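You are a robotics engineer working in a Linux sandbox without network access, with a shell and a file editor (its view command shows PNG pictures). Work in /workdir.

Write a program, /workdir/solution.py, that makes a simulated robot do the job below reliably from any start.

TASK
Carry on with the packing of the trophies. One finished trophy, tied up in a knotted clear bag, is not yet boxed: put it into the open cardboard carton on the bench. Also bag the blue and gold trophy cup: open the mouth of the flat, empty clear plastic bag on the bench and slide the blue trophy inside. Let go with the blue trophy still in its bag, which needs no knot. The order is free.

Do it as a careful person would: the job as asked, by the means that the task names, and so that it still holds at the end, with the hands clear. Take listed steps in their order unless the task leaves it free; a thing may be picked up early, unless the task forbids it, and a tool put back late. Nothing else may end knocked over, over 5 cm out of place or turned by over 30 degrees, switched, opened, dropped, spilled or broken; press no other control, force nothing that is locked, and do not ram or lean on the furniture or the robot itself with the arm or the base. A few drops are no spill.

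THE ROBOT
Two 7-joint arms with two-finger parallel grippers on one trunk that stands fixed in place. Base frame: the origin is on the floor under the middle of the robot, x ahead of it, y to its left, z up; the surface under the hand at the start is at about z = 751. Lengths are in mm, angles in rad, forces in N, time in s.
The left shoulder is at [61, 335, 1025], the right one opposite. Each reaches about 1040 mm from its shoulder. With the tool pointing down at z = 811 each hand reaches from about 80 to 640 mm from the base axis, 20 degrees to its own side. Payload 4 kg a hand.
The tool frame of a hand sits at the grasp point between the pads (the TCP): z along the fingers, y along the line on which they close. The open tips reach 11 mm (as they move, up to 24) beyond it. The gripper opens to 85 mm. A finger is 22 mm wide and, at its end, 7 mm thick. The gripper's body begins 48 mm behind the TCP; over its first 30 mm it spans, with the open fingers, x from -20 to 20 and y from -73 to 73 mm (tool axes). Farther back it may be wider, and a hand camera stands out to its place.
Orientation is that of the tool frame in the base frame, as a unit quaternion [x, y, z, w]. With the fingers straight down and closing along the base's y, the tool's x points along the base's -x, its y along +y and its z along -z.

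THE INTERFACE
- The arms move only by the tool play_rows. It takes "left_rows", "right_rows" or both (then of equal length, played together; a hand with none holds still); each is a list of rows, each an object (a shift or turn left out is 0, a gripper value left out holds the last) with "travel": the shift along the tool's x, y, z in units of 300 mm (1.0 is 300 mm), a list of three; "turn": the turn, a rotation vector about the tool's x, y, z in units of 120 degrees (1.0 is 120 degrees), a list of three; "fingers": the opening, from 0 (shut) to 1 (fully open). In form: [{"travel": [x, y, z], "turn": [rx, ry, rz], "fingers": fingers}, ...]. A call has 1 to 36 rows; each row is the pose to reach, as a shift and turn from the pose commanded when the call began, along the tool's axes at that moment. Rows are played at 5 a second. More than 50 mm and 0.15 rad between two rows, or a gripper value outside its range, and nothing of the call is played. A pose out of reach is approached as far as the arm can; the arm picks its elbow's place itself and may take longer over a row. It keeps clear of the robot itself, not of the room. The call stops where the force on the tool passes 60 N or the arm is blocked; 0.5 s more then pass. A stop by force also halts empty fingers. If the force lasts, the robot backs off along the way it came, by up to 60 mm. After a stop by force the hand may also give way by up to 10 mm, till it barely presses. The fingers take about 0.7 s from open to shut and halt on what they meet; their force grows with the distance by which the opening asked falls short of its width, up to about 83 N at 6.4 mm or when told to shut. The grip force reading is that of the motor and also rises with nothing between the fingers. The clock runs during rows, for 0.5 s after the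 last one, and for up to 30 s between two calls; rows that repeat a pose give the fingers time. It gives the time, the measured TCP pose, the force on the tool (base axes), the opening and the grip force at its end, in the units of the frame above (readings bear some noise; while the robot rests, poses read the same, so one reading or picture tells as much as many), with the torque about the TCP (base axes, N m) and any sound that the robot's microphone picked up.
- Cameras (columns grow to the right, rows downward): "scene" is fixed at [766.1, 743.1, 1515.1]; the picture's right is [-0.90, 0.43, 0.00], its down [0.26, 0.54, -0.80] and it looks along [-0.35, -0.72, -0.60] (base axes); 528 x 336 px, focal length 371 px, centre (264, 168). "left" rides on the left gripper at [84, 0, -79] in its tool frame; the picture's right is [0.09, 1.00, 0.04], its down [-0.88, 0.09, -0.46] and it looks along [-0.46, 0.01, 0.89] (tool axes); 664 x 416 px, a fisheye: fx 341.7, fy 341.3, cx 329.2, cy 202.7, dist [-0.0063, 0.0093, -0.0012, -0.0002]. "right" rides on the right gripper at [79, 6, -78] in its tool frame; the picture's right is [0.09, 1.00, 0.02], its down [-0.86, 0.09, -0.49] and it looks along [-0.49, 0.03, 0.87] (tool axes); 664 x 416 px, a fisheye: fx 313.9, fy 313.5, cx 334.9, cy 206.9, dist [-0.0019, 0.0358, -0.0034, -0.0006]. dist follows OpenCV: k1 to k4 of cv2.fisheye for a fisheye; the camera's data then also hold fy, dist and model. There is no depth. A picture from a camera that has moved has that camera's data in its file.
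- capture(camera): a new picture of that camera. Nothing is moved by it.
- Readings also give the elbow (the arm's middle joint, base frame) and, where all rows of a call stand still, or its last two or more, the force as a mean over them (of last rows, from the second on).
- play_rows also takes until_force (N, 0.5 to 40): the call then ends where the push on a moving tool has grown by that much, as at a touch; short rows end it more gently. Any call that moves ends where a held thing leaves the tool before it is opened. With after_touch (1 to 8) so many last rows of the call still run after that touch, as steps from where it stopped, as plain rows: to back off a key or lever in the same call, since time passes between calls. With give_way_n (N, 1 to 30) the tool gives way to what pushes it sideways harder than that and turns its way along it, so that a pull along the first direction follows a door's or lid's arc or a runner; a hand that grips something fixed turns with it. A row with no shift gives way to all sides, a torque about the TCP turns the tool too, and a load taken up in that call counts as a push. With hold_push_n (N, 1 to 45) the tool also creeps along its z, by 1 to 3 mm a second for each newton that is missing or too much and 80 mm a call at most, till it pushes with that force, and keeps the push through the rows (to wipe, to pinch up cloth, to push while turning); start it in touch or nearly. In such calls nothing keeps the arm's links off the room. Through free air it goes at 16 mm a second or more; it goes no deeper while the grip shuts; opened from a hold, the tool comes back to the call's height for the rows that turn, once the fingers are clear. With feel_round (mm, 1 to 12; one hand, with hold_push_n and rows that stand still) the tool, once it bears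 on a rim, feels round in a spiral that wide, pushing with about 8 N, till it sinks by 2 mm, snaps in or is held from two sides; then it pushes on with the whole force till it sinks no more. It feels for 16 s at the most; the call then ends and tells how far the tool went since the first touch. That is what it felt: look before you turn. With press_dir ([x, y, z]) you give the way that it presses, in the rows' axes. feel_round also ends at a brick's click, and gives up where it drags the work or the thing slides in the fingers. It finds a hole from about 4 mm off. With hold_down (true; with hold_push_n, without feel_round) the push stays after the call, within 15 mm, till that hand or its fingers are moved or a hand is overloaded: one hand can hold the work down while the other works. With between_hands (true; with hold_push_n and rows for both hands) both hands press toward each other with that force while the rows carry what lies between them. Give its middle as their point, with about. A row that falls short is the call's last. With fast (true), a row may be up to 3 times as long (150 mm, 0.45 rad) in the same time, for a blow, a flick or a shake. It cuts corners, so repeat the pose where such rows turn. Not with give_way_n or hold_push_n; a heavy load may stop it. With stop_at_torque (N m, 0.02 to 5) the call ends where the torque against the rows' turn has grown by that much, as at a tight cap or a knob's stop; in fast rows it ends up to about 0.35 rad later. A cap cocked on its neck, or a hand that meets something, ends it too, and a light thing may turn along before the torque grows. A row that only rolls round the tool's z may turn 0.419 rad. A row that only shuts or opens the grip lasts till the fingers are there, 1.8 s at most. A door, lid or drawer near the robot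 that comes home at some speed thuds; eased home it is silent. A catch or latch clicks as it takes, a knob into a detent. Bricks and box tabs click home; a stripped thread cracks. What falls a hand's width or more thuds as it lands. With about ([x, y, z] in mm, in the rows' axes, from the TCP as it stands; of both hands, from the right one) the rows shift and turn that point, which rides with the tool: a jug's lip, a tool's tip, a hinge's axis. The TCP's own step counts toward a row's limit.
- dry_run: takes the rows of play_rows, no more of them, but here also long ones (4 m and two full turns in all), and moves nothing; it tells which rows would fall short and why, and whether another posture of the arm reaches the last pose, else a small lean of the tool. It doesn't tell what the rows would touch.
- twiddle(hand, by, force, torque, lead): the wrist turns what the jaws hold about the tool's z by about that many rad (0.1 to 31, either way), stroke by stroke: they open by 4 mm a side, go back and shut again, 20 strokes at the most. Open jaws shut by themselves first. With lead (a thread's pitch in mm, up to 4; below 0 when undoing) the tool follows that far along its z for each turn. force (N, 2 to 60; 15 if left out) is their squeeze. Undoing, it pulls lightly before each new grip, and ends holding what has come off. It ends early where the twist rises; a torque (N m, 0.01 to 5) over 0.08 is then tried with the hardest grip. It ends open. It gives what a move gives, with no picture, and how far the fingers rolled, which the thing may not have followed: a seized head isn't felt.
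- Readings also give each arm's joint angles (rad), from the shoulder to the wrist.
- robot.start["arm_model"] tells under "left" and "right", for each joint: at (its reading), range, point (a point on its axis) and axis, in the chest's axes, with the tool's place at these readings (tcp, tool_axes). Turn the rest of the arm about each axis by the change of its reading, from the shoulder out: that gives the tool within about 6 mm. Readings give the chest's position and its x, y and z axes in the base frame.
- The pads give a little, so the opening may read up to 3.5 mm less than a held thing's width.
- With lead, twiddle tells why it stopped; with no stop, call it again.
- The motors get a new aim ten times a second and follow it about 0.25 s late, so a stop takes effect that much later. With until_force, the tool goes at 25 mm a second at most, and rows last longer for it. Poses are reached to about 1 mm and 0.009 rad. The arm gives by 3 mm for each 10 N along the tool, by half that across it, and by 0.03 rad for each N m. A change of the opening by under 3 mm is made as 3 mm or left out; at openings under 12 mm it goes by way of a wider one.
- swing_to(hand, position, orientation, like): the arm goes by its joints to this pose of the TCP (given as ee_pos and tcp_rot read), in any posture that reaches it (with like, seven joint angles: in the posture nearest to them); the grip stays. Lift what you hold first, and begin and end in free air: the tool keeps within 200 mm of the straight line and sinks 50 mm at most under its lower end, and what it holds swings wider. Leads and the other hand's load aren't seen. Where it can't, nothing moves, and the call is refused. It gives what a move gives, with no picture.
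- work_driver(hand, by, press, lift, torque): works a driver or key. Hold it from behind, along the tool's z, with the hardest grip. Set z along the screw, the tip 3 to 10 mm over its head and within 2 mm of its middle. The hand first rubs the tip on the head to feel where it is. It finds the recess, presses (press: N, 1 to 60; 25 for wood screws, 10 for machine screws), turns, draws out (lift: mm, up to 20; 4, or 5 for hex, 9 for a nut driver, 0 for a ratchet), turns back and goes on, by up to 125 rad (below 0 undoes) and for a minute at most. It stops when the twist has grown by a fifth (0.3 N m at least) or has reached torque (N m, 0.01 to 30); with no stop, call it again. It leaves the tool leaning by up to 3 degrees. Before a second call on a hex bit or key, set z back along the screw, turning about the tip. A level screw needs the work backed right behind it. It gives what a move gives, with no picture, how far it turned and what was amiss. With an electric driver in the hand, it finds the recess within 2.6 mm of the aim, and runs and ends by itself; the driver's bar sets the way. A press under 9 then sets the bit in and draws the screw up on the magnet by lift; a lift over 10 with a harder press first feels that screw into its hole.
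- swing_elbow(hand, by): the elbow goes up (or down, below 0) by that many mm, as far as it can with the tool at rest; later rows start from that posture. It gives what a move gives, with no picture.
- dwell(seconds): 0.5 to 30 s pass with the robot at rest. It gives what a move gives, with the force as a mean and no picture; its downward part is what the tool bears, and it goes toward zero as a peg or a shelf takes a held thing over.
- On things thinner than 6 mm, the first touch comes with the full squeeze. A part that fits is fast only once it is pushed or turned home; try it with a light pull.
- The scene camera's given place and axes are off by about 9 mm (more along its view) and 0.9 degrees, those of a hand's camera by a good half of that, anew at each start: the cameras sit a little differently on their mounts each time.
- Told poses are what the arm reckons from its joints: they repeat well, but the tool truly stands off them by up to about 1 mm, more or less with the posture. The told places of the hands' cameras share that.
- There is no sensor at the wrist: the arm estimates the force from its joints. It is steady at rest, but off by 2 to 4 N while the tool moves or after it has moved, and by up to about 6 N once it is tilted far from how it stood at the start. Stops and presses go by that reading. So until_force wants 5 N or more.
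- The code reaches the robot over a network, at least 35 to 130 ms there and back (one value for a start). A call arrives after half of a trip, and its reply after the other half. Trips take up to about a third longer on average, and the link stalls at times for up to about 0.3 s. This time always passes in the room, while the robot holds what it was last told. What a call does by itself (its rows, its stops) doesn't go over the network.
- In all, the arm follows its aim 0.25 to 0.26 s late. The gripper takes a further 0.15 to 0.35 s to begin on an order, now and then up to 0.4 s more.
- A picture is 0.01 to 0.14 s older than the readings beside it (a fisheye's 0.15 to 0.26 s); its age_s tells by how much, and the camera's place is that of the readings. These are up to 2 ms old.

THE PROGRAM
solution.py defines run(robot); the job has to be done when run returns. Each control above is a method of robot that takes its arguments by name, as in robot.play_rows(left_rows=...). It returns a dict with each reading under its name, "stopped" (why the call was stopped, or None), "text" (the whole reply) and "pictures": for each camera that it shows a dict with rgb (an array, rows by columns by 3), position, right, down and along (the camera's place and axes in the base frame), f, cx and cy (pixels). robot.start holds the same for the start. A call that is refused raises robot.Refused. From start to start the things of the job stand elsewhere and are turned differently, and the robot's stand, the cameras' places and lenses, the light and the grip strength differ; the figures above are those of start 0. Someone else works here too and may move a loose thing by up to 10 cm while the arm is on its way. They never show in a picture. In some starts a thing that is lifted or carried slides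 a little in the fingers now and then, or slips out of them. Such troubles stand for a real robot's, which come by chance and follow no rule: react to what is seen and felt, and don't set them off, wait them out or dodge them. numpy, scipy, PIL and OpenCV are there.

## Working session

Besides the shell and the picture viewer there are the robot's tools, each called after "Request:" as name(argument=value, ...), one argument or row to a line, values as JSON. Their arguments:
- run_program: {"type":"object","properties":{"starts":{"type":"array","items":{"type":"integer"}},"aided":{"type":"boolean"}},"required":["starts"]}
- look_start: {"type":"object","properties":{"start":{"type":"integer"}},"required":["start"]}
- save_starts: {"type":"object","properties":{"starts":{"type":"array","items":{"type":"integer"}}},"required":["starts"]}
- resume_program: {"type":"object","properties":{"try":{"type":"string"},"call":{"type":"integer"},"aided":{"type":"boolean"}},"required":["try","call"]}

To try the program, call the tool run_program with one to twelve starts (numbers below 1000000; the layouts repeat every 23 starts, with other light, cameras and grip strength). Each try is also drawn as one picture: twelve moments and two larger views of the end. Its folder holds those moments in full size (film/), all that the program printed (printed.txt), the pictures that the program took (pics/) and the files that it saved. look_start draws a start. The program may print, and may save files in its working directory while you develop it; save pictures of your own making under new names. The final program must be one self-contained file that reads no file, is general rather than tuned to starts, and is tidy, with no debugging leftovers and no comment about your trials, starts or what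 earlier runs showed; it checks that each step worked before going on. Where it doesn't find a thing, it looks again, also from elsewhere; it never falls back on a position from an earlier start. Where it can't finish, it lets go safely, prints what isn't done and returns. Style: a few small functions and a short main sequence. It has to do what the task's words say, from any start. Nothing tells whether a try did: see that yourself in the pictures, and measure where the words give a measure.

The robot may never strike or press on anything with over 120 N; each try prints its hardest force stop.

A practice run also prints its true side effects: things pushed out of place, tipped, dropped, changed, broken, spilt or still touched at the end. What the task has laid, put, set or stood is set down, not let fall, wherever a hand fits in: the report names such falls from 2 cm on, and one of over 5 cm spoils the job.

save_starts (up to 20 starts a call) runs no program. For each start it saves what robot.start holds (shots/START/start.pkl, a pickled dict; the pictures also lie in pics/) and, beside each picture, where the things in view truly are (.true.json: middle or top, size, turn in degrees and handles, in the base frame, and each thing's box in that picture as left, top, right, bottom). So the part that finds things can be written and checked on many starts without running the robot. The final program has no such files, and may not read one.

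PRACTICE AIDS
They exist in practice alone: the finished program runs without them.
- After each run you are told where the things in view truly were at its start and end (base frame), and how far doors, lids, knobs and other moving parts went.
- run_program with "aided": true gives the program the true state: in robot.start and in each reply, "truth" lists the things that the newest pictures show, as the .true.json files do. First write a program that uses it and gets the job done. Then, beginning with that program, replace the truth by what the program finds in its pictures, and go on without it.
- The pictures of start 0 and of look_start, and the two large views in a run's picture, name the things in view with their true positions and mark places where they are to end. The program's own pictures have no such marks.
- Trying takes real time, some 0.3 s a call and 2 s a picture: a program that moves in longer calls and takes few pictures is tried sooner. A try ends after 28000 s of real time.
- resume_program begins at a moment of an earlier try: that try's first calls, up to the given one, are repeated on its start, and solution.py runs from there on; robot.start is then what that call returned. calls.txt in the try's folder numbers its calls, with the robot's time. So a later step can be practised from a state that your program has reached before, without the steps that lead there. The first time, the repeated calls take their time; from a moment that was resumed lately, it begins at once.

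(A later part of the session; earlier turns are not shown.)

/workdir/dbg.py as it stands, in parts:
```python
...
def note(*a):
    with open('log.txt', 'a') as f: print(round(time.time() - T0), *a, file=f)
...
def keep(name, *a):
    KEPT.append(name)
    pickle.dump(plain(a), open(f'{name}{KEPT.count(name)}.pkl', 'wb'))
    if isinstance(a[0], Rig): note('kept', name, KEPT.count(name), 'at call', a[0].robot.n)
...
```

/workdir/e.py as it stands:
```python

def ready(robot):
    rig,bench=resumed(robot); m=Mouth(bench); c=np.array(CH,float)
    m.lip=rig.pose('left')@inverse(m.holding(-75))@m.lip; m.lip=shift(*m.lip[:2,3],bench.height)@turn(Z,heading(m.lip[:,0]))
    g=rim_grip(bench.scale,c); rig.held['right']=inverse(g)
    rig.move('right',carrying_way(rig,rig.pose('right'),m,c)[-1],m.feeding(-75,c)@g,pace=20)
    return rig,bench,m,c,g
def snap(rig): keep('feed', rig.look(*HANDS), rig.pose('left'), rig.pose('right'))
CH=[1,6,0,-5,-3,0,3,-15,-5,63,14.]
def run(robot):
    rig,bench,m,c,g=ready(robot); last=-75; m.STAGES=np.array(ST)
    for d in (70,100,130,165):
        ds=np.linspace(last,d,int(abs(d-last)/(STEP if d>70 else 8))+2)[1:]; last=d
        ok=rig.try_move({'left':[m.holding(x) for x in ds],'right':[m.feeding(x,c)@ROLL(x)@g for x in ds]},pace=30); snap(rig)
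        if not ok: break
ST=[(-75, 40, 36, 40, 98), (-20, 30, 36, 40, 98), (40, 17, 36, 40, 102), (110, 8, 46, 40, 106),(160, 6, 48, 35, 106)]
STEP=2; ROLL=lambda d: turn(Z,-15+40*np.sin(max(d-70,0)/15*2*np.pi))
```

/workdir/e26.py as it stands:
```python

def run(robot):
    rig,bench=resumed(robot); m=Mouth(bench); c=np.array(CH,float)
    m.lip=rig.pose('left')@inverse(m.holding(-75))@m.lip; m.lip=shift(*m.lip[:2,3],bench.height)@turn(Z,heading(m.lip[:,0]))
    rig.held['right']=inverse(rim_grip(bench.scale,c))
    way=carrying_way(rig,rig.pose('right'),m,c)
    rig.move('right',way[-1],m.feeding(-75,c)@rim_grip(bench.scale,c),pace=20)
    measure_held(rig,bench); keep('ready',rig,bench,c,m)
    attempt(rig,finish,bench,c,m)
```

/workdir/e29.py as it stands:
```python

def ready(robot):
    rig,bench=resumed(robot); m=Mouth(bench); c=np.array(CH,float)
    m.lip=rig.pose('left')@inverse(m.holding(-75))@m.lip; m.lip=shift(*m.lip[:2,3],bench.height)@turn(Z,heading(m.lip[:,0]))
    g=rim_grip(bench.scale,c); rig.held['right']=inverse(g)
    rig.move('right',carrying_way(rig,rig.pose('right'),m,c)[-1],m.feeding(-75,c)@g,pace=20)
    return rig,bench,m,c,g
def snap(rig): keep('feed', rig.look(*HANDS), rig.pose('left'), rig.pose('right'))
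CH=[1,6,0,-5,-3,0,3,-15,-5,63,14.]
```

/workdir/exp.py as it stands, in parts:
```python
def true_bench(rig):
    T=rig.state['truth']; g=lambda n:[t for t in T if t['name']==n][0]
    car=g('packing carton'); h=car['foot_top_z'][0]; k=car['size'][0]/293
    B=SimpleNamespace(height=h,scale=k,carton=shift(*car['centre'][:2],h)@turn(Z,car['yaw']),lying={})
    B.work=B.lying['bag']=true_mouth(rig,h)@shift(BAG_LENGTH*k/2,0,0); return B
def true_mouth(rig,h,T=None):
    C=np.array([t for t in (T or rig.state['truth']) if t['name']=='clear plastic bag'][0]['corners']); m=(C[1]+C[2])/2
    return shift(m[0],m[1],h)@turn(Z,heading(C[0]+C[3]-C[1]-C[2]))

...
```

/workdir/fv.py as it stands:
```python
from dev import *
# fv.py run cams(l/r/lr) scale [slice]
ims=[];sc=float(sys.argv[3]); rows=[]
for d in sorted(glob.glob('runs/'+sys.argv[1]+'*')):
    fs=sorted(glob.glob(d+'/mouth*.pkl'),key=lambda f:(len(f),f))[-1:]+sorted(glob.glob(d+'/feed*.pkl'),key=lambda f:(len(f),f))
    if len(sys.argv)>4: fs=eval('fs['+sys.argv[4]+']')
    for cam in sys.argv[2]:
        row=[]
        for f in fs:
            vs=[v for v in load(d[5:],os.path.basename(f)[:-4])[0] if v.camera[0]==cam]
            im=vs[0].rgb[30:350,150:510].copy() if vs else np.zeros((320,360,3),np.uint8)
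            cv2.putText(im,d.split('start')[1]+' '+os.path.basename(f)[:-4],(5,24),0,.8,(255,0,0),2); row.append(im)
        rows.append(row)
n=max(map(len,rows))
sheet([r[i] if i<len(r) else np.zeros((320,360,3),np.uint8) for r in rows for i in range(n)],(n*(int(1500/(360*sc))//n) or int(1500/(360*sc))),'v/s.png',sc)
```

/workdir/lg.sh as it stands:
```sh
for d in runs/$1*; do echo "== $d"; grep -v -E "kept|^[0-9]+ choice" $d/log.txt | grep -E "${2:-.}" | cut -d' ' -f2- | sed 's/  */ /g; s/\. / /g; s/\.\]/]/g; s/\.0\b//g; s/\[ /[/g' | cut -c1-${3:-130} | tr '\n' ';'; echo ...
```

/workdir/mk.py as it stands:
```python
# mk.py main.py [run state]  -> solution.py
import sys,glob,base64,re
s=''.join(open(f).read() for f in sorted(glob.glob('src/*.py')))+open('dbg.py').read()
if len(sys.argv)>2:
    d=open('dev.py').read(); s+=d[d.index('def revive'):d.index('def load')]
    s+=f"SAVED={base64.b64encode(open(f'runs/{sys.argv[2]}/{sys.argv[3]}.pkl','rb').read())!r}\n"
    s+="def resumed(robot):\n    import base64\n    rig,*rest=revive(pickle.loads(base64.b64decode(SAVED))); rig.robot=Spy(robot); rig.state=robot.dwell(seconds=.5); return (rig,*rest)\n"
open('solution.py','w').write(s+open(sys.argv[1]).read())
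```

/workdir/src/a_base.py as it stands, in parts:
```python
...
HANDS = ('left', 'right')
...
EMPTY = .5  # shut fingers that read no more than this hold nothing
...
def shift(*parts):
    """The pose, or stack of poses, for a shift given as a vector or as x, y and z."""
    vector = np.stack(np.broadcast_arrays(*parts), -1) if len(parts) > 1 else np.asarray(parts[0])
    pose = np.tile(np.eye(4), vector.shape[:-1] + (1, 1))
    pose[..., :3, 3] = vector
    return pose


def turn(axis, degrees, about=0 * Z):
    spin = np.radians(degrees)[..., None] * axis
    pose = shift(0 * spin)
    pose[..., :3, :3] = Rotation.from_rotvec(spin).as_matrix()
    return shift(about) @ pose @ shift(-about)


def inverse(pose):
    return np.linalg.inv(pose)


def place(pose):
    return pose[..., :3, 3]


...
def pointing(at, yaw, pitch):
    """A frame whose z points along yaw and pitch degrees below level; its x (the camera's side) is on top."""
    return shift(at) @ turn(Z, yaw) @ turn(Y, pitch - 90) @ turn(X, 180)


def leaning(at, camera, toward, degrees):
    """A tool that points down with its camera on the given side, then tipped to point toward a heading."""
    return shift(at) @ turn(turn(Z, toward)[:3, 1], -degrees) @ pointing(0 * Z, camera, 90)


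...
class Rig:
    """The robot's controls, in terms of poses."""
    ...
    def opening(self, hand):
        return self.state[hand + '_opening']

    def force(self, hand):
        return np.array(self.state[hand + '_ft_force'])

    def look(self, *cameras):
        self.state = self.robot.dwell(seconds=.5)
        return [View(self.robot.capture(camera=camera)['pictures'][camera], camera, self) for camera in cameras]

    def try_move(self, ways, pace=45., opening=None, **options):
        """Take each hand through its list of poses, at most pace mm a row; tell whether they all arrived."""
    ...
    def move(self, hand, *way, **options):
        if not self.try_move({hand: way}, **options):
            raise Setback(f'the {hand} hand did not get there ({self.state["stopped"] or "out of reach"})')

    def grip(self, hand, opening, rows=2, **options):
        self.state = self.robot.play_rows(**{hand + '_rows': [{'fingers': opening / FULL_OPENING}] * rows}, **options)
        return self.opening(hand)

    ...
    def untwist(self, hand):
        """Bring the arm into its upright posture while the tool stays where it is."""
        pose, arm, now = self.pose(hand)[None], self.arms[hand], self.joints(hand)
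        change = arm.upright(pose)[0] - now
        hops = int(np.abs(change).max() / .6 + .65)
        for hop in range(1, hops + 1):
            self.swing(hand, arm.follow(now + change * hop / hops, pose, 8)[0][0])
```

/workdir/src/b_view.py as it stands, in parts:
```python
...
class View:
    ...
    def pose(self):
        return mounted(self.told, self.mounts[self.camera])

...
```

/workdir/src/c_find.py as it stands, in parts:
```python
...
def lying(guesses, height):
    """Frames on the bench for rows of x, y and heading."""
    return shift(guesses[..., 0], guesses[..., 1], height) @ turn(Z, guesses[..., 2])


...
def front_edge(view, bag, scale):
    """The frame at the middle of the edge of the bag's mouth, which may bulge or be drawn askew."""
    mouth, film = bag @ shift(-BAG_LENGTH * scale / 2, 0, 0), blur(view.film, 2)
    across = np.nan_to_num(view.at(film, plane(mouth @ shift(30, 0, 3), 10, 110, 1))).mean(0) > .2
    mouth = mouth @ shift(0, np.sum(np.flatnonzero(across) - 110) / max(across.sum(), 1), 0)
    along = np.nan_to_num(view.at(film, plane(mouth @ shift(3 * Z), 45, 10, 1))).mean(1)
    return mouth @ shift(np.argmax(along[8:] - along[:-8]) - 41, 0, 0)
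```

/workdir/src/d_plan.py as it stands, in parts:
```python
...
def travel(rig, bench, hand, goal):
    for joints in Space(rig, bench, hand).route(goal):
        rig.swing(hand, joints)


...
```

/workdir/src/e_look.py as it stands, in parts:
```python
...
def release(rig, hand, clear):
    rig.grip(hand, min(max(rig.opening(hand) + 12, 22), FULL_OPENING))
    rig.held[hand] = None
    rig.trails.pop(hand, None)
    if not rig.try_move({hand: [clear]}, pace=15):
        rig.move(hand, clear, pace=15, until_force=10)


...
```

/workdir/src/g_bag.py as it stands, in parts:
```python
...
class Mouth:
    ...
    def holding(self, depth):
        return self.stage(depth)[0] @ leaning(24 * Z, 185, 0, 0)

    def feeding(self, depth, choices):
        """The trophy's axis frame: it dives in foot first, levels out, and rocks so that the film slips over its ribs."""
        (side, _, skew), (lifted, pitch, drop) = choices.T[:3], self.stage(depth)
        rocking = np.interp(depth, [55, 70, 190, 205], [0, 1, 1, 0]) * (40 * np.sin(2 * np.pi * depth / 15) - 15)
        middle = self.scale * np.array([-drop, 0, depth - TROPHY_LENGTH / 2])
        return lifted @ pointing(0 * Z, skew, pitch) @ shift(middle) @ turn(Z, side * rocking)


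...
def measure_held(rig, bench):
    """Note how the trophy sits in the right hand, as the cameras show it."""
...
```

```bash
cd /workdir && (cat e26.py; echo "CH=[1,6,0,-5,-3,0,3,-15,-5,63,14.]") > e.py && python mk.py e.py 038_start24 state1
```

```text
(no output)
```

Request:
resume_program(
  try="038_start24",
  call=82,
)

```text
start 24: the program crashed; ended at 178 s after 5 calls; force stops 0; side effects: stock cup is still touched; bag is still touched; stock cup lies mostly off the cloth; picture: runs/049_start24/film.png
truly, at the start (base frame, mm): knotted trophy pack middle [386.0, 374.0, 891.0], turned 9.0 degrees; packing carton middle [770.0, -505.0, 945.0], turned -13.0 degrees; trophy cup middle [406.0, -204.0, 901.0], turned 90.0 degrees; clear plastic bag middle [725.0, 93.0, 867.0]; packing carton left flap middle [566.0, -457.0, 1093.0], turned to 125.1 degrees (shut 0.0, open 125.0)
truly, at the end (base frame, mm): knotted trophy pack middle [386.0, 374.0, 891.0], turned 9.0 degrees; packing carton middle [770.0, -505.0, 945.0], turned -13.0 degrees; trophy cup middle [403.0, 99.0, 1083.0], turned 22.0 degrees; clear plastic bag middle [706.0, 69.0, 890.0]; trophy cup middle [614.0, 414.0, 901.0], turned -99.0 degrees; trophy cup middle [906.0, 293.0, 910.0], turned 161.0 degrees
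truly, parts that move: packing carton left flap turns from 0 (shut) to 125 (open) degrees: 125.1 at the start, 125.1 to 125.1 on the way, 125.1 at the end
Traceback (most recent call last):
  File "solution.py", line 1190, in run
    attempt(rig,finish,bench,c,m)
    ~~~~~~~^^^^^^^^^^^^^^^^^^^^^^
  File "solution.py", line 1117, in attempt
    step(rig, *arguments)
    ~~~~^^^^^^^^^^^^^^^^^
  File "solution.py", line 1102, in finish
    feed(rig, mouth, choice)
    ~~~~^^^^^^^^^^^^^^^^^^^^
  File "solution.py", line 1075, in feed
    for depths in np.split(mouth.DEPTHS, 6):
                  ~~~~~~~~^^^^^^^^^^^^^^^^^
ValueError: array split does not result in an equal division
```

```bash
cd /workdir && bash lg.sh 049; python fv.py 049 l .7
```

```text
== runs/049_start24
in hand [-2.3 -0.1 2.7 0.8 -4.3] 0.2 foot [[-21 -4 2]];Traceback (most recent call last):
  File "/workdir/fv.py", line 15, in <module>
    sheet([r[i] if i<len(r) else np.zeros((320,360,3),np.uint8) for r in rows for i in range(n)],(n*(int(1500/(360*sc))//n) or int(1500/(360*sc))),'v/s.png',sc)
                                                                                                     ~~~~~~~~~~~~~~~~~~^^~
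ZeroDivisionError: integer division or modulo by zero
```

View /workdir/v/s.png

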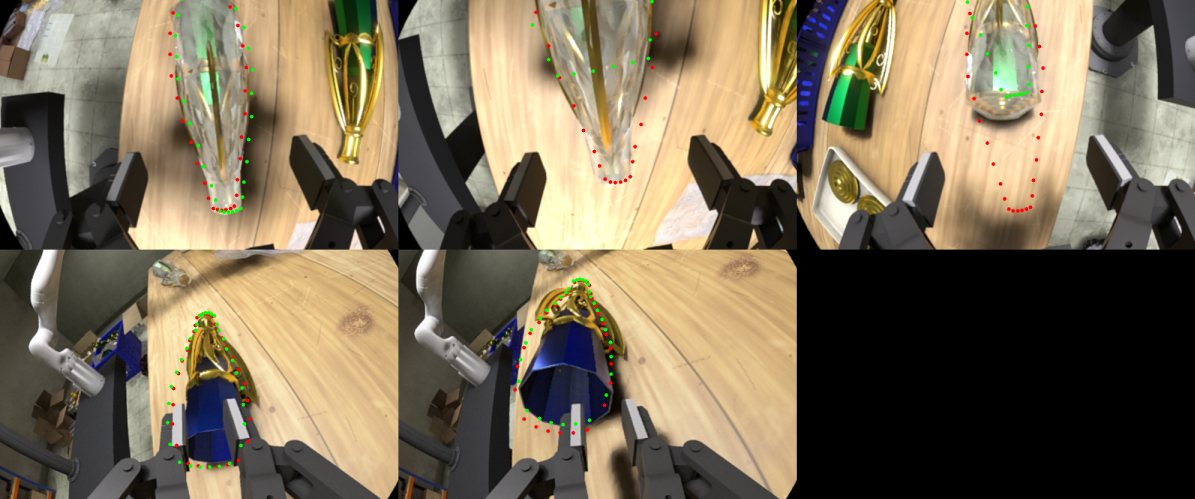

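```bash
cd /workdir && sed -i 's/np.split(mouth.DEPTHS, 6)/np.array_split(mouth.DEPTHS, 6)/' src/g_bag.py && python mk.py e.py 038_start24 state1
```

```text
(no output)
```

Request:
resume_program(
  try="038_start24",
  call=82,
)

```text
start 24: the program ran to its end; ended at 239 s after 35 calls; force stops 0; side effects: bag was pushed out of place; stock cup is still touched; picture: runs/050_start24/film.png
truly, at the start (base frame, mm): knotted trophy pack middle [386.0, 374.0, 891.0], turned 9.0 degrees; packing carton middle [770.0, -505.0, 945.0], turned -13.0 degrees; trophy cup middle [406.0, -204.0, 901.0], turned 90.0 degrees; clear plastic bag middle [725.0, 93.0, 867.0]; packing carton left flap middle [566.0, -457.0, 1093.0], turned to 125.1 degrees (shut 0.0, open 125.0)
truly, at the end (base frame, mm): knotted trophy pack middle [386.0, 374.0, 891.0], turned 9.0 degrees; packing carton middle [770.0, -505.0, 945.0], turned -13.0 degrees; trophy cup middle [634.0, 85.0, 932.0], turned 84.0 degrees; clear plastic bag middle [748.0, 47.0, 901.0]; trophy cup middle [614.0, 414.0, 901.0], turned -99.0 degrees; trophy cup middle [906.0, 293.0, 910.0], turned 161.0 degrees
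truly, parts that move: packing carton left flap turns from 0 (shut) to 125 (open) degrees: 125.1 at the start, 125.1 to 125.1 on the way, 125.1 at the end
Setback: the trophy did not slide into the bag
```

```bash
cd /workdir && bash lg.sh 050; python fv.py 050 l .7
```

```text
== runs/050_start24
in hand [-2.3 -0.1 2.7 0.8 -4.3] 0.2 foot [[-21 -4 2]];feed 60 True (1.5, [0, 1, 1]) (4, [2, 1, -1]);feed 92 True (1.5, [-1, 0, 0]) (4, [3, 3, -1]);feed 122 True (1.5, [-0, 0, 0]) (4, [1, 5, -1]);feed 152 True (2.8, [1, -4, 0]) (4, [2, 7, -2]);STOP call 31 play_rows row 19 (left hand): the held thing left the tool; the commanded [-0.4, 2.2, 1.2] [2.2, 3.2, -0.2];feed 182 False (0.5, [-0, 2, 1]) (3.5, [2, 3, -0]);SETBACK the trophy did not slide into the bag 238.9;
```

```bash
cd /workdir && python fv.py 050 lr .8
```

```text
(no output)
```

View /workdir/v/s.png

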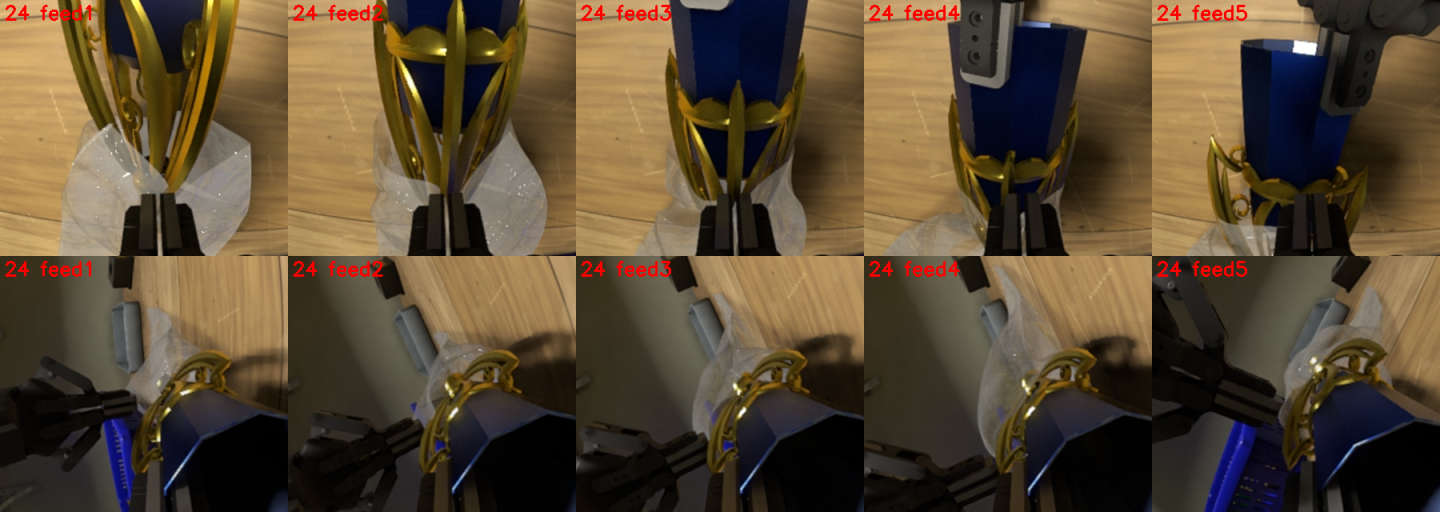

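```bash
cd /workdir && cat > e31.py <<'E'
def run(robot):
    rig,bench,m,c,g=ready(robot); k=bench.scale
    measure_held(rig,bench); g=inverse(rig.held['right'])
    m.STAGES=np.array([(-75, 40, 36, 40, 98), (-20, 30, 36, 40, 98), (40, 17, 36, 40, 102), (90, 5, 42, 15, 90)])
    c=c*np.r_[0,np.ones(10)]
    ds=np.linspace(-75,90,20)
    rig.try_move({'left':[m.holding(x) for x in ds],'right':[m.feeding(x,c)@g for x in ds]},pace=20); snap(rig)
    release(rig,'left',shift(70*Z)@rig.pose('left')); snap(rig)
    if PIN:
        pin=m.lip@leaning([285*k,0,26],185,0,20)
        rig.move('left',shift(150*Z)@pin,pin,opening=0); rig.grip('left',0,4,hold_push_n=6,hold_down=True)
    else:
        rig.move('left',m.lip@leaning([110,0,220],185,0,15))
    for d in (130,170,210,243):
        rig.try_move({'right':[m.lip@shift(15,0,46*k)@pointing(0*Z,0,2)@shift((d-113.5)*k*Z)@g]},pace=8); snap(rig)
        note(d,rig.force('left'),rig.force('right'))
CH=[1,6,0,-5,-3,0,3,-15,-5,63,14.]
E
(cat e29.py e31.py; echo PIN=1) > e.py; python mk.py e.py 038_start24 state1
```

```text
(no output)
```

Request:
resume_program(
  try="038_start24",
  call=82,
)

```text
start 24: the program crashed; ended at 192 s after 16 calls; force stops 0; side effects: stock cup is still touched; picture: runs/051_start24/film.png
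truly, at the start (base frame, mm): knotted trophy pack middle [386.0, 374.0, 891.0], turned 9.0 degrees; packing carton middle [770.0, -505.0, 945.0], turned -13.0 degrees; trophy cup middle [406.0, -204.0, 901.0], turned 90.0 degrees; clear plastic bag middle [725.0, 93.0, 867.0]; packing carton left flap middle [566.0, -457.0, 1093.0], turned to 125.1 degrees (shut 0.0, open 125.0)
truly, at the end (base frame, mm): knotted trophy pack middle [386.0, 374.0, 891.0], turned 9.0 degrees; packing carton middle [770.0, -505.0, 945.0], turned -13.0 degrees; trophy cup middle [533.0, 92.0, 926.0], turned 73.0 degrees; clear plastic bag middle [713.0, 91.0, 884.0]; trophy cup middle [906.0, 293.0, 910.0], turned 161.0 degrees; weighing tray middle [1028.0, 40.0, 886.0], turned 0.0 degrees; trophy cup middle [614.0, 414.0, 901.0], turned -99.0 degrees; trophy lid middle [1041.0, 293.0, 915.0], turned 161.0 degrees; shallow crate middle [910.0, 426.0, 923.0], turned 0.0 degrees; trophy cup middle [913.0, 425.0, 909.0], turned -9.0 degrees; trophy base middle [1031.0, -163.0, 892.0], turned -32.0 degrees
truly, parts that move: packing carton left flap turns from 0 (shut) to 125 (open) degrees: 125.1 at the start, 125.1 to 125.1 on the way, 125.1 at the end
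Traceback (most recent call last):
  File "solution.py", line 1201, in run
    rig.move('left',shift(150*Z)@pin,pin,opening=0); rig.grip('left',0,4,hold_push_n=6,hold_down=True)
    ~~~~~~~~^^^^^^^^^^^^^^^^^^^^^^^^^^^^^^^^^^^^^^^
  File "solution.py", line 202, in move
    raise Setback(f'the {hand} hand did not get there ({self.state["stopped"] or "out of reach"})')
<run_path>.Setback: the left hand did not get there (out of reach)
```

```bash
cd /workdir && bash lg.sh 051; python fv.py 051 lr .69
```

```text
== runs/051_start24
in hand [-2.3 -0.1 2.7 0.8 -4.3] 0.2 foot [[-21 -4 2]];
```

View /workdir/v/s.png

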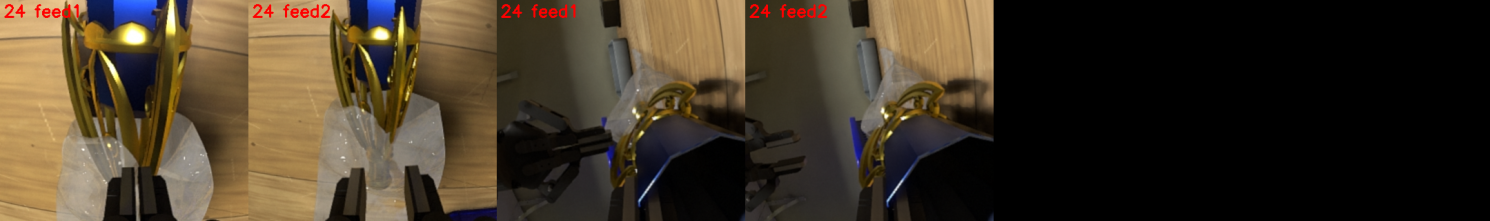

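```bash
cd /workdir && sed -i 's/leaning(\[285\*k,0,26\],185,0,20)/leaning([285*k,0,12],185,0,45)@shift(-24*Z)/; s/hold_push_n=6,hold_down=True/hold_push_n=6,hold_down=True,press_dir=(-pin[2,:3]).tolist()/' e31.py; (cat e29.py e31.py; echo PIN=0) > e.py; python mk.py e.py 038_start24 state1
```

```text
(no output)
```

Request:
resume_program(
  try="038_start24",
  call=82,
)

```text
start 24: the program ran to its end; ended at 204 s after 32 calls; force stops 0; side effects: bag was pushed out of place; stock cup is still touched; picture: runs/052_start24/film.png
truly, at the start (base frame, mm): knotted trophy pack middle [386.0, 374.0, 891.0], turned 9.0 degrees; packing carton middle [770.0, -505.0, 945.0], turned -13.0 degrees; trophy cup middle [406.0, -204.0, 901.0], turned 90.0 degrees; clear plastic bag middle [725.0, 93.0, 867.0]; packing carton left flap middle [566.0, -457.0, 1093.0], turned to 125.1 degrees (shut 0.0, open 125.0)
truly, at the end (base frame, mm): knotted trophy pack middle [386.0, 374.0, 891.0], turned 9.0 degrees; packing carton middle [770.0, -505.0, 945.0], turned -13.0 degrees; trophy cup middle [708.0, 97.0, 915.0], turned 85.0 degrees; clear plastic bag middle [829.0, 101.0, 901.0]; trophy cup middle [614.0, 414.0, 901.0], turned -99.0 degrees; trophy cup middle [906.0, 293.0, 910.0], turned 161.0 degrees; weighing tray middle [1028.0, 40.0, 886.0], turned 0.0 degrees
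truly, parts that move: packing carton left flap turns from 0 (shut) to 125 (open) degrees: 125.1 at the start, 125.1 to 125.1 on the way, 125.1 at the end
```

```bash
cd /workdir && (cat e29.py e31.py; echo PIN=1) > e.py; python mk.py e.py 038_start24 state1
```

```text
(no output)
```

Request:
resume_program(
  try="038_start24",
  call=82,
)

```text
start 24: the program ran to its end; ended at 208 s after 33 calls; force stops 2, the hardest at 67 N; side effects: bag was pushed out of place; stock cup is still touched; bag is still touched; picture: runs/053_start24/film.png
truly, at the start (base frame, mm): knotted trophy pack middle [386.0, 374.0, 891.0], turned 9.0 degrees; packing carton middle [770.0, -505.0, 945.0], turned -13.0 degrees; trophy cup middle [406.0, -204.0, 901.0], turned 90.0 degrees; clear plastic bag middle [725.0, 93.0, 867.0]; packing carton left flap middle [566.0, -457.0, 1093.0], turned to 125.1 degrees (shut 0.0, open 125.0)
truly, at the end (base frame, mm): knotted trophy pack middle [386.0, 374.0, 891.0], turned 9.0 degrees; packing carton middle [770.0, -505.0, 945.0], turned -13.0 degrees; trophy cup middle [637.0, 115.0, 912.0], turned 70.0 degrees; clear plastic bag middle [786.0, 114.0, 885.0]; weighing tray middle [1028.0, 40.0, 886.0], turned 0.0 degrees; trophy cup middle [906.0, 293.0, 910.0], turned 161.0 degrees; trophy lid middle [1041.0, 293.0, 915.0], turned 161.0 degrees; trophy cup middle [913.0, 425.0, 909.0], turned -9.0 degrees; shallow crate middle [910.0, 426.0, 923.0], turned 0.0 degrees; trophy base middle [1031.0, -163.0, 892.0], turned -32.0 degrees; trophy cup middle [614.0, 414.0, 901.0], turned -99.0 degrees
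truly, parts that move: packing carton left flap turns from 0 (shut) to 125 (open) degrees: 125.1 at the start, 125.1 to 125.1 on the way, 125.1 at the end
```

```bash
cd /workdir && bash lg.sh "05[23]"; python fv.py "05[23]" lr .69
```

```text
== runs/052_start24
in hand [-2.3 -0.1 2.7 0.8 -4.3] 0.2 foot [[-21 -4 2]];130 [0.1 1.9 -1.7] [-0.5 1.6 -1.6];170 [0.3 1.8 -1.7] [1.5 2.4 -1.8];210 [0.3 1.9 -1.7] [0.2 1.8 -0.2];243 [0.3 1.7 -1.6] [1.6 2.1 -1.2];
== runs/053_start24
in hand [-3.1 0.3 3.9 0.6 -4.3] 0.19 foot [[-22 -2 3]];130 [1.2 1.2 5.8] [-3.1 3.1 -0.4];170 [42.9 5.9 4.7] [-42.5 -1.4 9.4];STOP call 25 play_rows row 7 (left hand): the force on the tool passed its limit at 62 [3.8, -0.6, 0.6] [-1.3, 2.3, -0.3];210 [3.9 -0.7 0.9] [-0.8 2.5 -0.5];STOP call 29 play_rows row 10 (left hand): the force on the tool passed its limit at 67 [2.9, 0.3, -1.1] [-2.3, 2.1, -0.2];243 [3.6 0.2 0.2] [-2.1 2.6 0 ];
```

View /workdir/v/s.png

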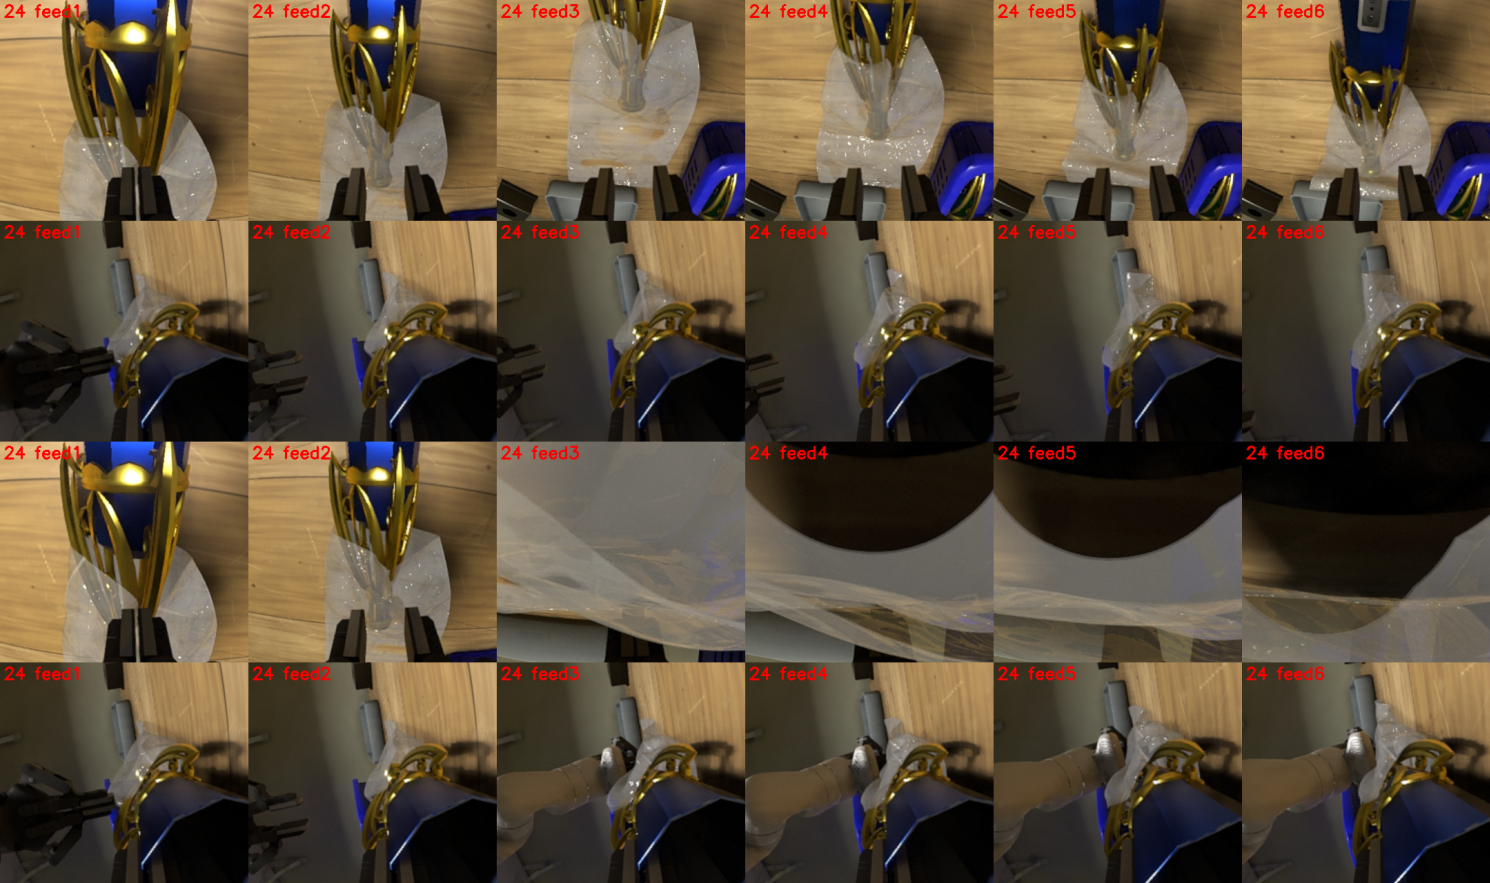

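```bash
cd /workdir && for n in $(ls runs | cut -c1-3 | sort -u | head -32); do d=$(ls -d runs/${n}_* | head -1); echo "$n x$(ls -d runs/${n}_* | wc -l) ${d##*_} calls=$(wc -l < $d/calls.txt) $(grep -c . $d/printed.txt) | $(tail -1 $d/printed.txt | cut -c1-90)"; done
```

```text
003 x1 start0 calls=12 42 | [12] capture scene
004 x1 start0 calls=20 27 | [20] capture scene
005 x1 start0 calls=39 45 | [39] capture left
006 x1 start0 calls=48 8 | [1.229, 0.71, -0.124, 2.323, 1.902, 0.935, 0.166]
007 x1 start0 calls=33 4 | {'name': 'clear plastic bag', 'centre': [678.0, 24.0, 755.0], 'corners': [[836.0, 92.0, 75
008 x1 start0 calls=45 3 | 36 4 1.6 28.1
009 x1 start0 calls=11 25 | chest axes: [[1.0, 0.0, 0.0], [0.0, 1.0, 0.0], [0.0, 0.0, 1.0]]
010 x1 start20 calls=13 6 | [-0.9, 2.4, -0.8] [-0.799, 0.953, -0.276, 1.864, -0.709, 1.307, 2.723]
011 x3 start12 calls=16 1 | 36 4 0.97 23.5 24.899999999999977 [0.6, 0.5, 4.5] 1.1 43.9 33
012 x1 start14 calls=39 2 | pinch 36 4 1.12 [-1.7, 1.5, 4.2] 1.5 3.6 65
013 x1 start14 calls=49 12 | 289 1.5 [5.1, 2.9, -3.2] 8.7 [-5.8, 2.4, 0.9] stopped in row 3 (left hand): the arm was bl
014 x1 start14 calls=17 9 | {'name': 'trophy cup', 'centre': [361.0, -214.0, 968.0], 'size': [94.0, 99.0, 254.0], 'yaw
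015 x1 start14 calls=29 11 | {'name': 'trophy cup', 'centre': [363.0, -207.0, 998.0], 'size': [94.0, 99.0, 254.0], 'yaw
016 x2 start14 calls=42 12 | 289 1.5 [-0.3, 1.3, 0.2] 7.2 [0.6, 2.8, -2.4] None 269
017 x1 start14 calls=59 5 | open left 29.7 [-1.4, 0.5, 1.0] 21.9 [-0.3, 1.6, -1.2] None 58
019 x2 start20 calls=56 8 | {'stopped': None, 'text': 'right hand would fall short: row 3 (row 3: joint 4 at its end (
020 x2 start46 calls=13 1 | [-0.243  0.086 -0.89   1.517  0.377  1.187 -0.707] [ 0.251 -0.258  1.443  2.058 -0.972  1.
021 x12 start23 calls=21 0 | 
022 x11 start35 calls=18 0 | 
023 x2 start23 calls=86 18 | 22
024 x2 start23 calls=33 14 | <run_path>.Setback: the pack has been moved
025 x2 start23 calls=118 14 | <run_path>.Setback: the trophy did not slide into the bag
026 x2 start35 calls=1 14 | <run_path>.Setback: the right arm has no clear way
027 x2 start35 calls=18 11 | <run_path>.Setback: the left hand did not get there (out of reach)
028 x2 start35 calls=89 0 | 
029 x2 start35 calls=34 0 | 
030 x2 start35 calls=96 0 | 
031 x1 start24 calls=121 0 | 
032 x1 start23 calls=115 14 | <run_path>.Setback: the trophy did not slide into the bag
033 x2 start35 calls=162 0 | 
034 x12 start23 calls=40 0 | 
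035 x4 start69 calls=172 4 | Not done: the trophy is not bagged
```

```bash
cd /workdir; for d in runs/016* runs/017*; do echo == $d; cut -c1-110 $d/printed.txt; done; d=$(ls -d runs/016* | head -1); tail -42 $d/solution.py | cut -c1-220; ls $d/pics | head -40 | tr '\n' ' '
```

```text
== runs/016_start14
7.2 24.8
pinch 42 4 1.12 [-1.3, -0.3, 3.8] 1.5 6.1 66
{'zt': 855.0, 'k': 1.118942731277533, 'q': [503.98531062853226, 82.64116037265478, 855.0], 'a': [0.99895075918
18 {'name': 'trophy cup', 'centre': [395.0, 80.0, 1047.0], 'size': [94.0, 99.0, 254.0], 'yaw': -17.0, 'tilt': 
0 1.5 [-0.2, -0.5, 0.5] 7.2 [1.0, 1.6, -1.1] None 117
40 1.5 [-0.5, 1.3, 1.9] 7.2 [0.2, 0.1, -1.4] None 147
80 1.5 [0.1, 0.3, 0.1] 7.2 [0.3, 1.9, -3.3] None 181
120 1.5 [1.1, 0.9, -0.2] 7.2 [-0.8, 2.4, -4.2] None 200
160 1.5 [0.1, -0.1, 1.0] 7.2 [1.0, 1.0, -1.3] None 217
200 1.5 [6.4, 1.9, 1.0] 7.2 [-5.9, 1.6, -1.6] None 233
254 1.5 [3.5, 2.7, -0.7] 8.7 [-6.5, -0.2, -3.4] None 253
289 1.5 [-0.3, 1.3, 0.2] 7.2 [0.6, 2.8, -2.4] None 269
== runs/016_start20
7.2 94.4
pinch 42 4 1.01 [0.9, 1.5, 3.7] 1.7 9.8 70
{'zt': 755.0, 'k': 1.0088105726872247, 'q': [492.41273312058706, 93.06072326673252, 755.0], 'a': [0.9937666514
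18 {'name': 'trophy cup', 'centre': [391.0, 83.0, 944.0], 'size': [85.0, 89.0, 229.0], 'yaw': -19.0, 'tilt': 5
0 1.7 [0.7, -0.6, 0.2] 7.2 [-1.7, -1.5, 1.1] None 136
40 1.7 [1.1, 0.1, 0.1] 7.2 [-0.7, -1.3, 1.8] None 167
80 1.7 [0.2, 0.5, -0.6] 7.2 [-2.5, -0.5, 1.4] None 184
120 1.7 [3.7, 0.3, 2.1] 7.2 [-3.5, -0.7, -0.7] None 198
160 1.7 [5.5, 0.2, 2.1] 7.2 [-6.4, -2.6, -0.3] None 207
Traceback (most recent call last):
  File "solution.py", line 180, in run
    r=g.play({'left':[x[0] for x in P],'right':[x[1] for x in P]})
  File "solution.py", line 50, in play
    s.last = s.robot.play_rows(**args, **opt); s.n += 1
             ~~~~~~~~~~~~~~~~~^^^^^^^^^^^^^^^
Refused: row 1 steps farther than a row can; nothing moved
== runs/017_start14
deeper 1.5 [-0.2, 0.7, 0.3] 6.9 [-0.6, 2.3, -1.9] None 9
open 1.5 [0.0, 0.8, -0.2] 21.9 [-0.6, 2.6, -1.2] None 23
out 1.5 [-0.7, -0.2, 0.6] 21.9 [0.7, 2.2, -1.1] None 37
out 1.5 [-1.4, 0.4, 0.9] 21.9 [0.1, 1.5, -0.9] None 47
open left 29.7 [-1.4, 0.5, 1.0] 21.9 [-0.3, 1.6, -1.2] None 58
        g.look('left')
        if r['left_opening']>0.7: break
    return q,a,b,R
def tro(g): return thing(g.truth,'trophy cup',lambda t:np.hypot(t['centre'][0]-450,t['centre'][1]+50))
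def run(robot):
    g = Rig(robot); g.truth = T = robot.start['truth']
    zt = thing(T,'packing carton')['foot_top_z'][0]
    m,a,b = bagframe(T,zt)
    c,yaw,k = trophy_truth(robot.start['pictures']['right'],T); L=227*k
    F=aim(yaw,5); u = F[:,2]; rim = c-u*L/2; side=np.cross(UP,u)
    R = aim(yaw+6,20); p = rim - side*30*k + R[:,2]*10+UP*7
    relR=F.T@R; relp=F.T@(p-rim)
    swing(g,'right',[330,-200,zt+350],aim(20,90))
    g.move(left=(m+[20,0,100], DOWN), right=([380,-340,zt+250],aim(90,60)))
    g.move(right=(p-R[:,2]*80+[0,0,30],R,24))
    g.move(right=(p-R[:,2]*55,R,24))
    g.move(right=(p,R),step=10)
    r=g.grip('right',0,hold=2); say(r['right_opening'],r['right_finger_force'])
    g.move(right=(p+[0,0,120],R),step=25)
    ya=np.degrees(np.arctan2(a[1],a[0]))
    def hand(M,s,pitch,f=None):
        F=aim(ya,pitch); return (M+F[:,2]*(s-L)+F@relp, F@relR, f)
    g.move(right=hand(m+[-50,-60,120],-40,55),step=30,turn=0.1)
    q,a,b,RL=pinch(g,zt,k,((42,4,14),)*3)
    say(repr(dict(zt=zt,k=k,q=q.tolist(),a=a.tolist(),ya=ya,relp=relp.tolist(),relq=Rot.from_matrix(relR).as_quat().tolist())))
    def lip(h,fwd,lean):
        RR=rot(b,lean)@RL; return (q+a*fwd+UP*h-RR[:,2]*24, RR, None)
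    def state(s):
        pitch=np.interp(s,[-40,0,60,130,L+35],[33,25,15,8,5]); h=np.interp(s,[0,100,L+35],[110,120,110]); fwd=np.interp(s,[0,100,L+35],[60,60,10])
        off=np.interp(s,[0,60,150],[30,30,47*k]); F=aim(ya,pitch)
        M=q+a*fwd+UP*h-F[:,0]*off-F[:,2]*22
        return lip(h,fwd,np.interp(s,[0,L],[10,22])), hand(M,s,pitch)
    g.move(left=state(-40)[0],step=15)
    g.move(right=state(-40)[1],step=20)
    g.look('left'); g.look('right'); say(g.n,tro(g))
    S=[-40,0,40,80,120,160,200,L,L+35]
    for s0,s1 in zip(S,S[1:]):
        P=[state(s) for s in np.linspace(s0,s1,6)[1:]]
        r=g.play({'left':[x[0] for x in P],'right':[x[1] for x in P]})
        g.look('left'); g.look('right')
        say(round(s1),r['left_opening'],r['left_ft_force'],r['right_opening'],r['right_ft_force'],r['stopped'],round(time.time()-g.t0))
        if r['left_ft_force'][0]>10: break
000_left.json 000_left.png 000_right.json 000_right.png 000_scene.json 000_scene.png 019_left.json 019_left.png 022_left.json 022_left.png 023_right.json 023_right.png 026_left.json 026_left.png 027_right.json 027_right.png 030_left.json 030_left.png 031_right.json 031_right.png 033_left.json 033_left.png 034_right.json 034_right.png 037_left.json 037_left.png 038_right.json 038_right.png 040_left.json 040_left.png 041_right.json 041_right.png 043_left.json 043_left.png 044_right.json 044_right.png 047_left.json 047_left.png 048_right.json 048_right.png 
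```

```bash
cd /workdir && cp -r src src_053 && cat > e32.py <<'E'
def rpinch(rig,spot,spread,lean=0,push=8,tip=0):
    tool = spot @ turn(X,tip) @ leaning(0*Z,175,0,lean) @ shift(-24*Z)
    rig.move('right', shift(26*Z)@tool, pace=30, opening=spread)
    rig.move('right', shift((3+.19*lean)*Z)@tool)
    rig.grip('right', spread, 4, hold_push_n=push)
    rig.grip('right', 0, 3, hold_push_n=push); o=rig.opening('right')
    rig.try_move({'right':[shift(30*Z)@tool]},pace=12)
    note('pinch',spread,o,rig.opening('right'),rig.robot.n)
    return rig.opening('right')>EMPTY
def snap(rig): keep('feed', rig.look(*HANDS), rig.pose('left'), rig.pose('right'))
def run(robot):
    rig=Rig(robot); B=true_bench(rig); k=B.scale; M=true_mouth(rig,B.height)
    rig.try_move({h:[leaning([360,220*s,1170+B.height-750],180,0,0)] for h,s in zip(HANDS,(1,-1))},opening=60.)
    for h in HANDS: rig.untwist(h)
    travel(rig,B,'left',M@pointing([-110,35,80],-20,15))
    rig.try_move({'left':[M@pointing([-120,30,45],-20,8)]})
    travel(rig,B,'right',M@leaning([35,-27*k,130],175,0,4))
    for spread in (26,30,34,38,42,46):
        view,=rig.look('right'); e=front_edge(view,B.lying['bag'],k); note(place(inverse(M)@e).round())
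        if rpinch(rig,e@shift(4,-26.7*k,0),spread): break
    for h,lean in ((50,0),(80,0),(80,35)):
        rig.try_move({'right':[M@leaning([25,-27*k,h*k],175,90,lean)@shift(-24*Z)]},pace=12); snap(rig)
    keep('state',rig,B)
E
cat exp.py e32.py > e.py; python mk.py e.py
```

```text
(no output)
```

Request:
run_program(
  starts=[24,35],
  aided=true,
)

```text
start 24: the program crashed; ended at 2 s after 1 calls; force stops 0; side effects: stock cup lies mostly off the cloth; picture: runs/054_start24/film.png
truly, at the start (base frame, mm): knotted trophy pack middle [386.0, 374.0, 891.0], turned 9.0 degrees; packing carton middle [770.0, -505.0, 945.0], turned -13.0 degrees; trophy cup middle [406.0, -204.0, 901.0], turned 90.0 degrees; clear plastic bag middle [725.0, 93.0, 867.0]; packing carton left flap middle [566.0, -457.0, 1093.0], turned to 125.1 degrees (shut 0.0, open 125.0)
truly, at the end (base frame, mm): knotted trophy pack middle [386.0, 374.0, 891.0], turned 9.0 degrees; packing carton middle [770.0, -505.0, 945.0], turned -13.0 degrees; trophy cup middle [406.0, -204.0, 901.0], turned 90.0 degrees; clear plastic bag middle [725.0, 93.0, 867.0]; packing carton left flap middle [566.0, -457.0, 1093.0], turned to 125.1 degrees (shut 0.0, open 125.0)
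truly, parts that move: packing carton left flap turns from 0 (shut) to 125 (open) degrees: 125.1 at the start, 125.1 to 125.1 on the way, 125.1 at the end
Traceback (most recent call last):
  File "solution.py", line 1203, in run
    travel(rig,B,'left',M@pointing([-110,35,80],-20,15))
    ~~~~~~^^^^^^^^^^^^^^^^^^^^^^^^^^^^^^^^^^^^^^^^^^^^^^
  File "solution.py", line 662, in travel
    for joints in Space(rig, bench, hand).route(goal):
                  ~~~~~~~~~~~~~~~~~~~~~~~~~~~~~^^^^^^
  File "solution.py", line 646, in route
    raise Setback(f'the {self.hand} arm has no clear way')
<run_path>.Setback: the left arm has no clear way

start 35: the program crashed; ended at 1 s after 1 calls; force stops 0; side effects: stock cup lies mostly off the cloth; picture: runs/054_start35/film.png
truly, at the start (base frame, mm): knotted trophy pack middle [312.0, 338.0, 764.0], turned 32.0 degrees; packing carton middle [789.0, -457.0, 810.0], turned 5.0 degrees; trophy cup middle [395.0, -156.0, 772.0], turned 97.0 degrees; clear plastic bag middle [638.0, 126.0, 743.0]
truly, at the end (base frame, mm): knotted trophy pack middle [312.0, 338.0, 764.0], turned 32.0 degrees; packing carton middle [789.0, -457.0, 810.0], turned 5.0 degrees; trophy cup middle [395.0, -156.0, 772.0], turned 97.0 degrees; clear plastic bag middle [638.0, 126.0, 743.0]; packing carton left flap middle [609.0, -472.0, 937.0], turned to 125.0 degrees (shut 0.0, open 125.0)
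truly, parts that move: packing carton left flap turns from 0 (shut) to 125 (open) degrees: 125 at the start, 125 to 125 on the way, 125 at the end
Traceback (most recent call last):
  File "solution.py", line 1203, in run
    travel(rig,B,'left',M@pointing([-110,35,80],-20,15))
    ~~~~~~^^^^^^^^^^^^^^^^^^^^^^^^^^^^^^^^^^^^^^^^^^^^^^
  File "solution.py", line 662, in travel
    for joints in Space(rig, bench, hand).route(goal):
                  ~~~~~~~~~~~~~~~~~~~~~~~~~~~~~^^^^^^
  File "solution.py", line 646, in route
    raise Setback(f'the {self.hand} arm has no clear way')
<run_path>.Setback: the left arm has no clear way
```

```bash
cd /workdir && bash lg.sh 054; grep -h kept runs/054*/log.txt; python fv.py 054 lr .69
```

```text
== runs/054_start24

== runs/054_start35
grep: runs/054_start24/log.txt: No such file or directory
grep: runs/054_start35/log.txt: No such file or directory
grep: runs/054*/log.txt: No such file or directory
Traceback (most recent call last):
  File "/workdir/fv.py", line 15, in <module>
    sheet([r[i] if i<len(r) else np.zeros((320,360,3),np.uint8) for r in rows for i in range(n)],(n*(int(1500/(360*sc))//n) or int(1500/(360*sc))),'v/s.png',sc)
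                                                                                                     ~~~~~~~~~~~~~~~~~~^^~
ZeroDivisionError: integer division or modulo by zero
```

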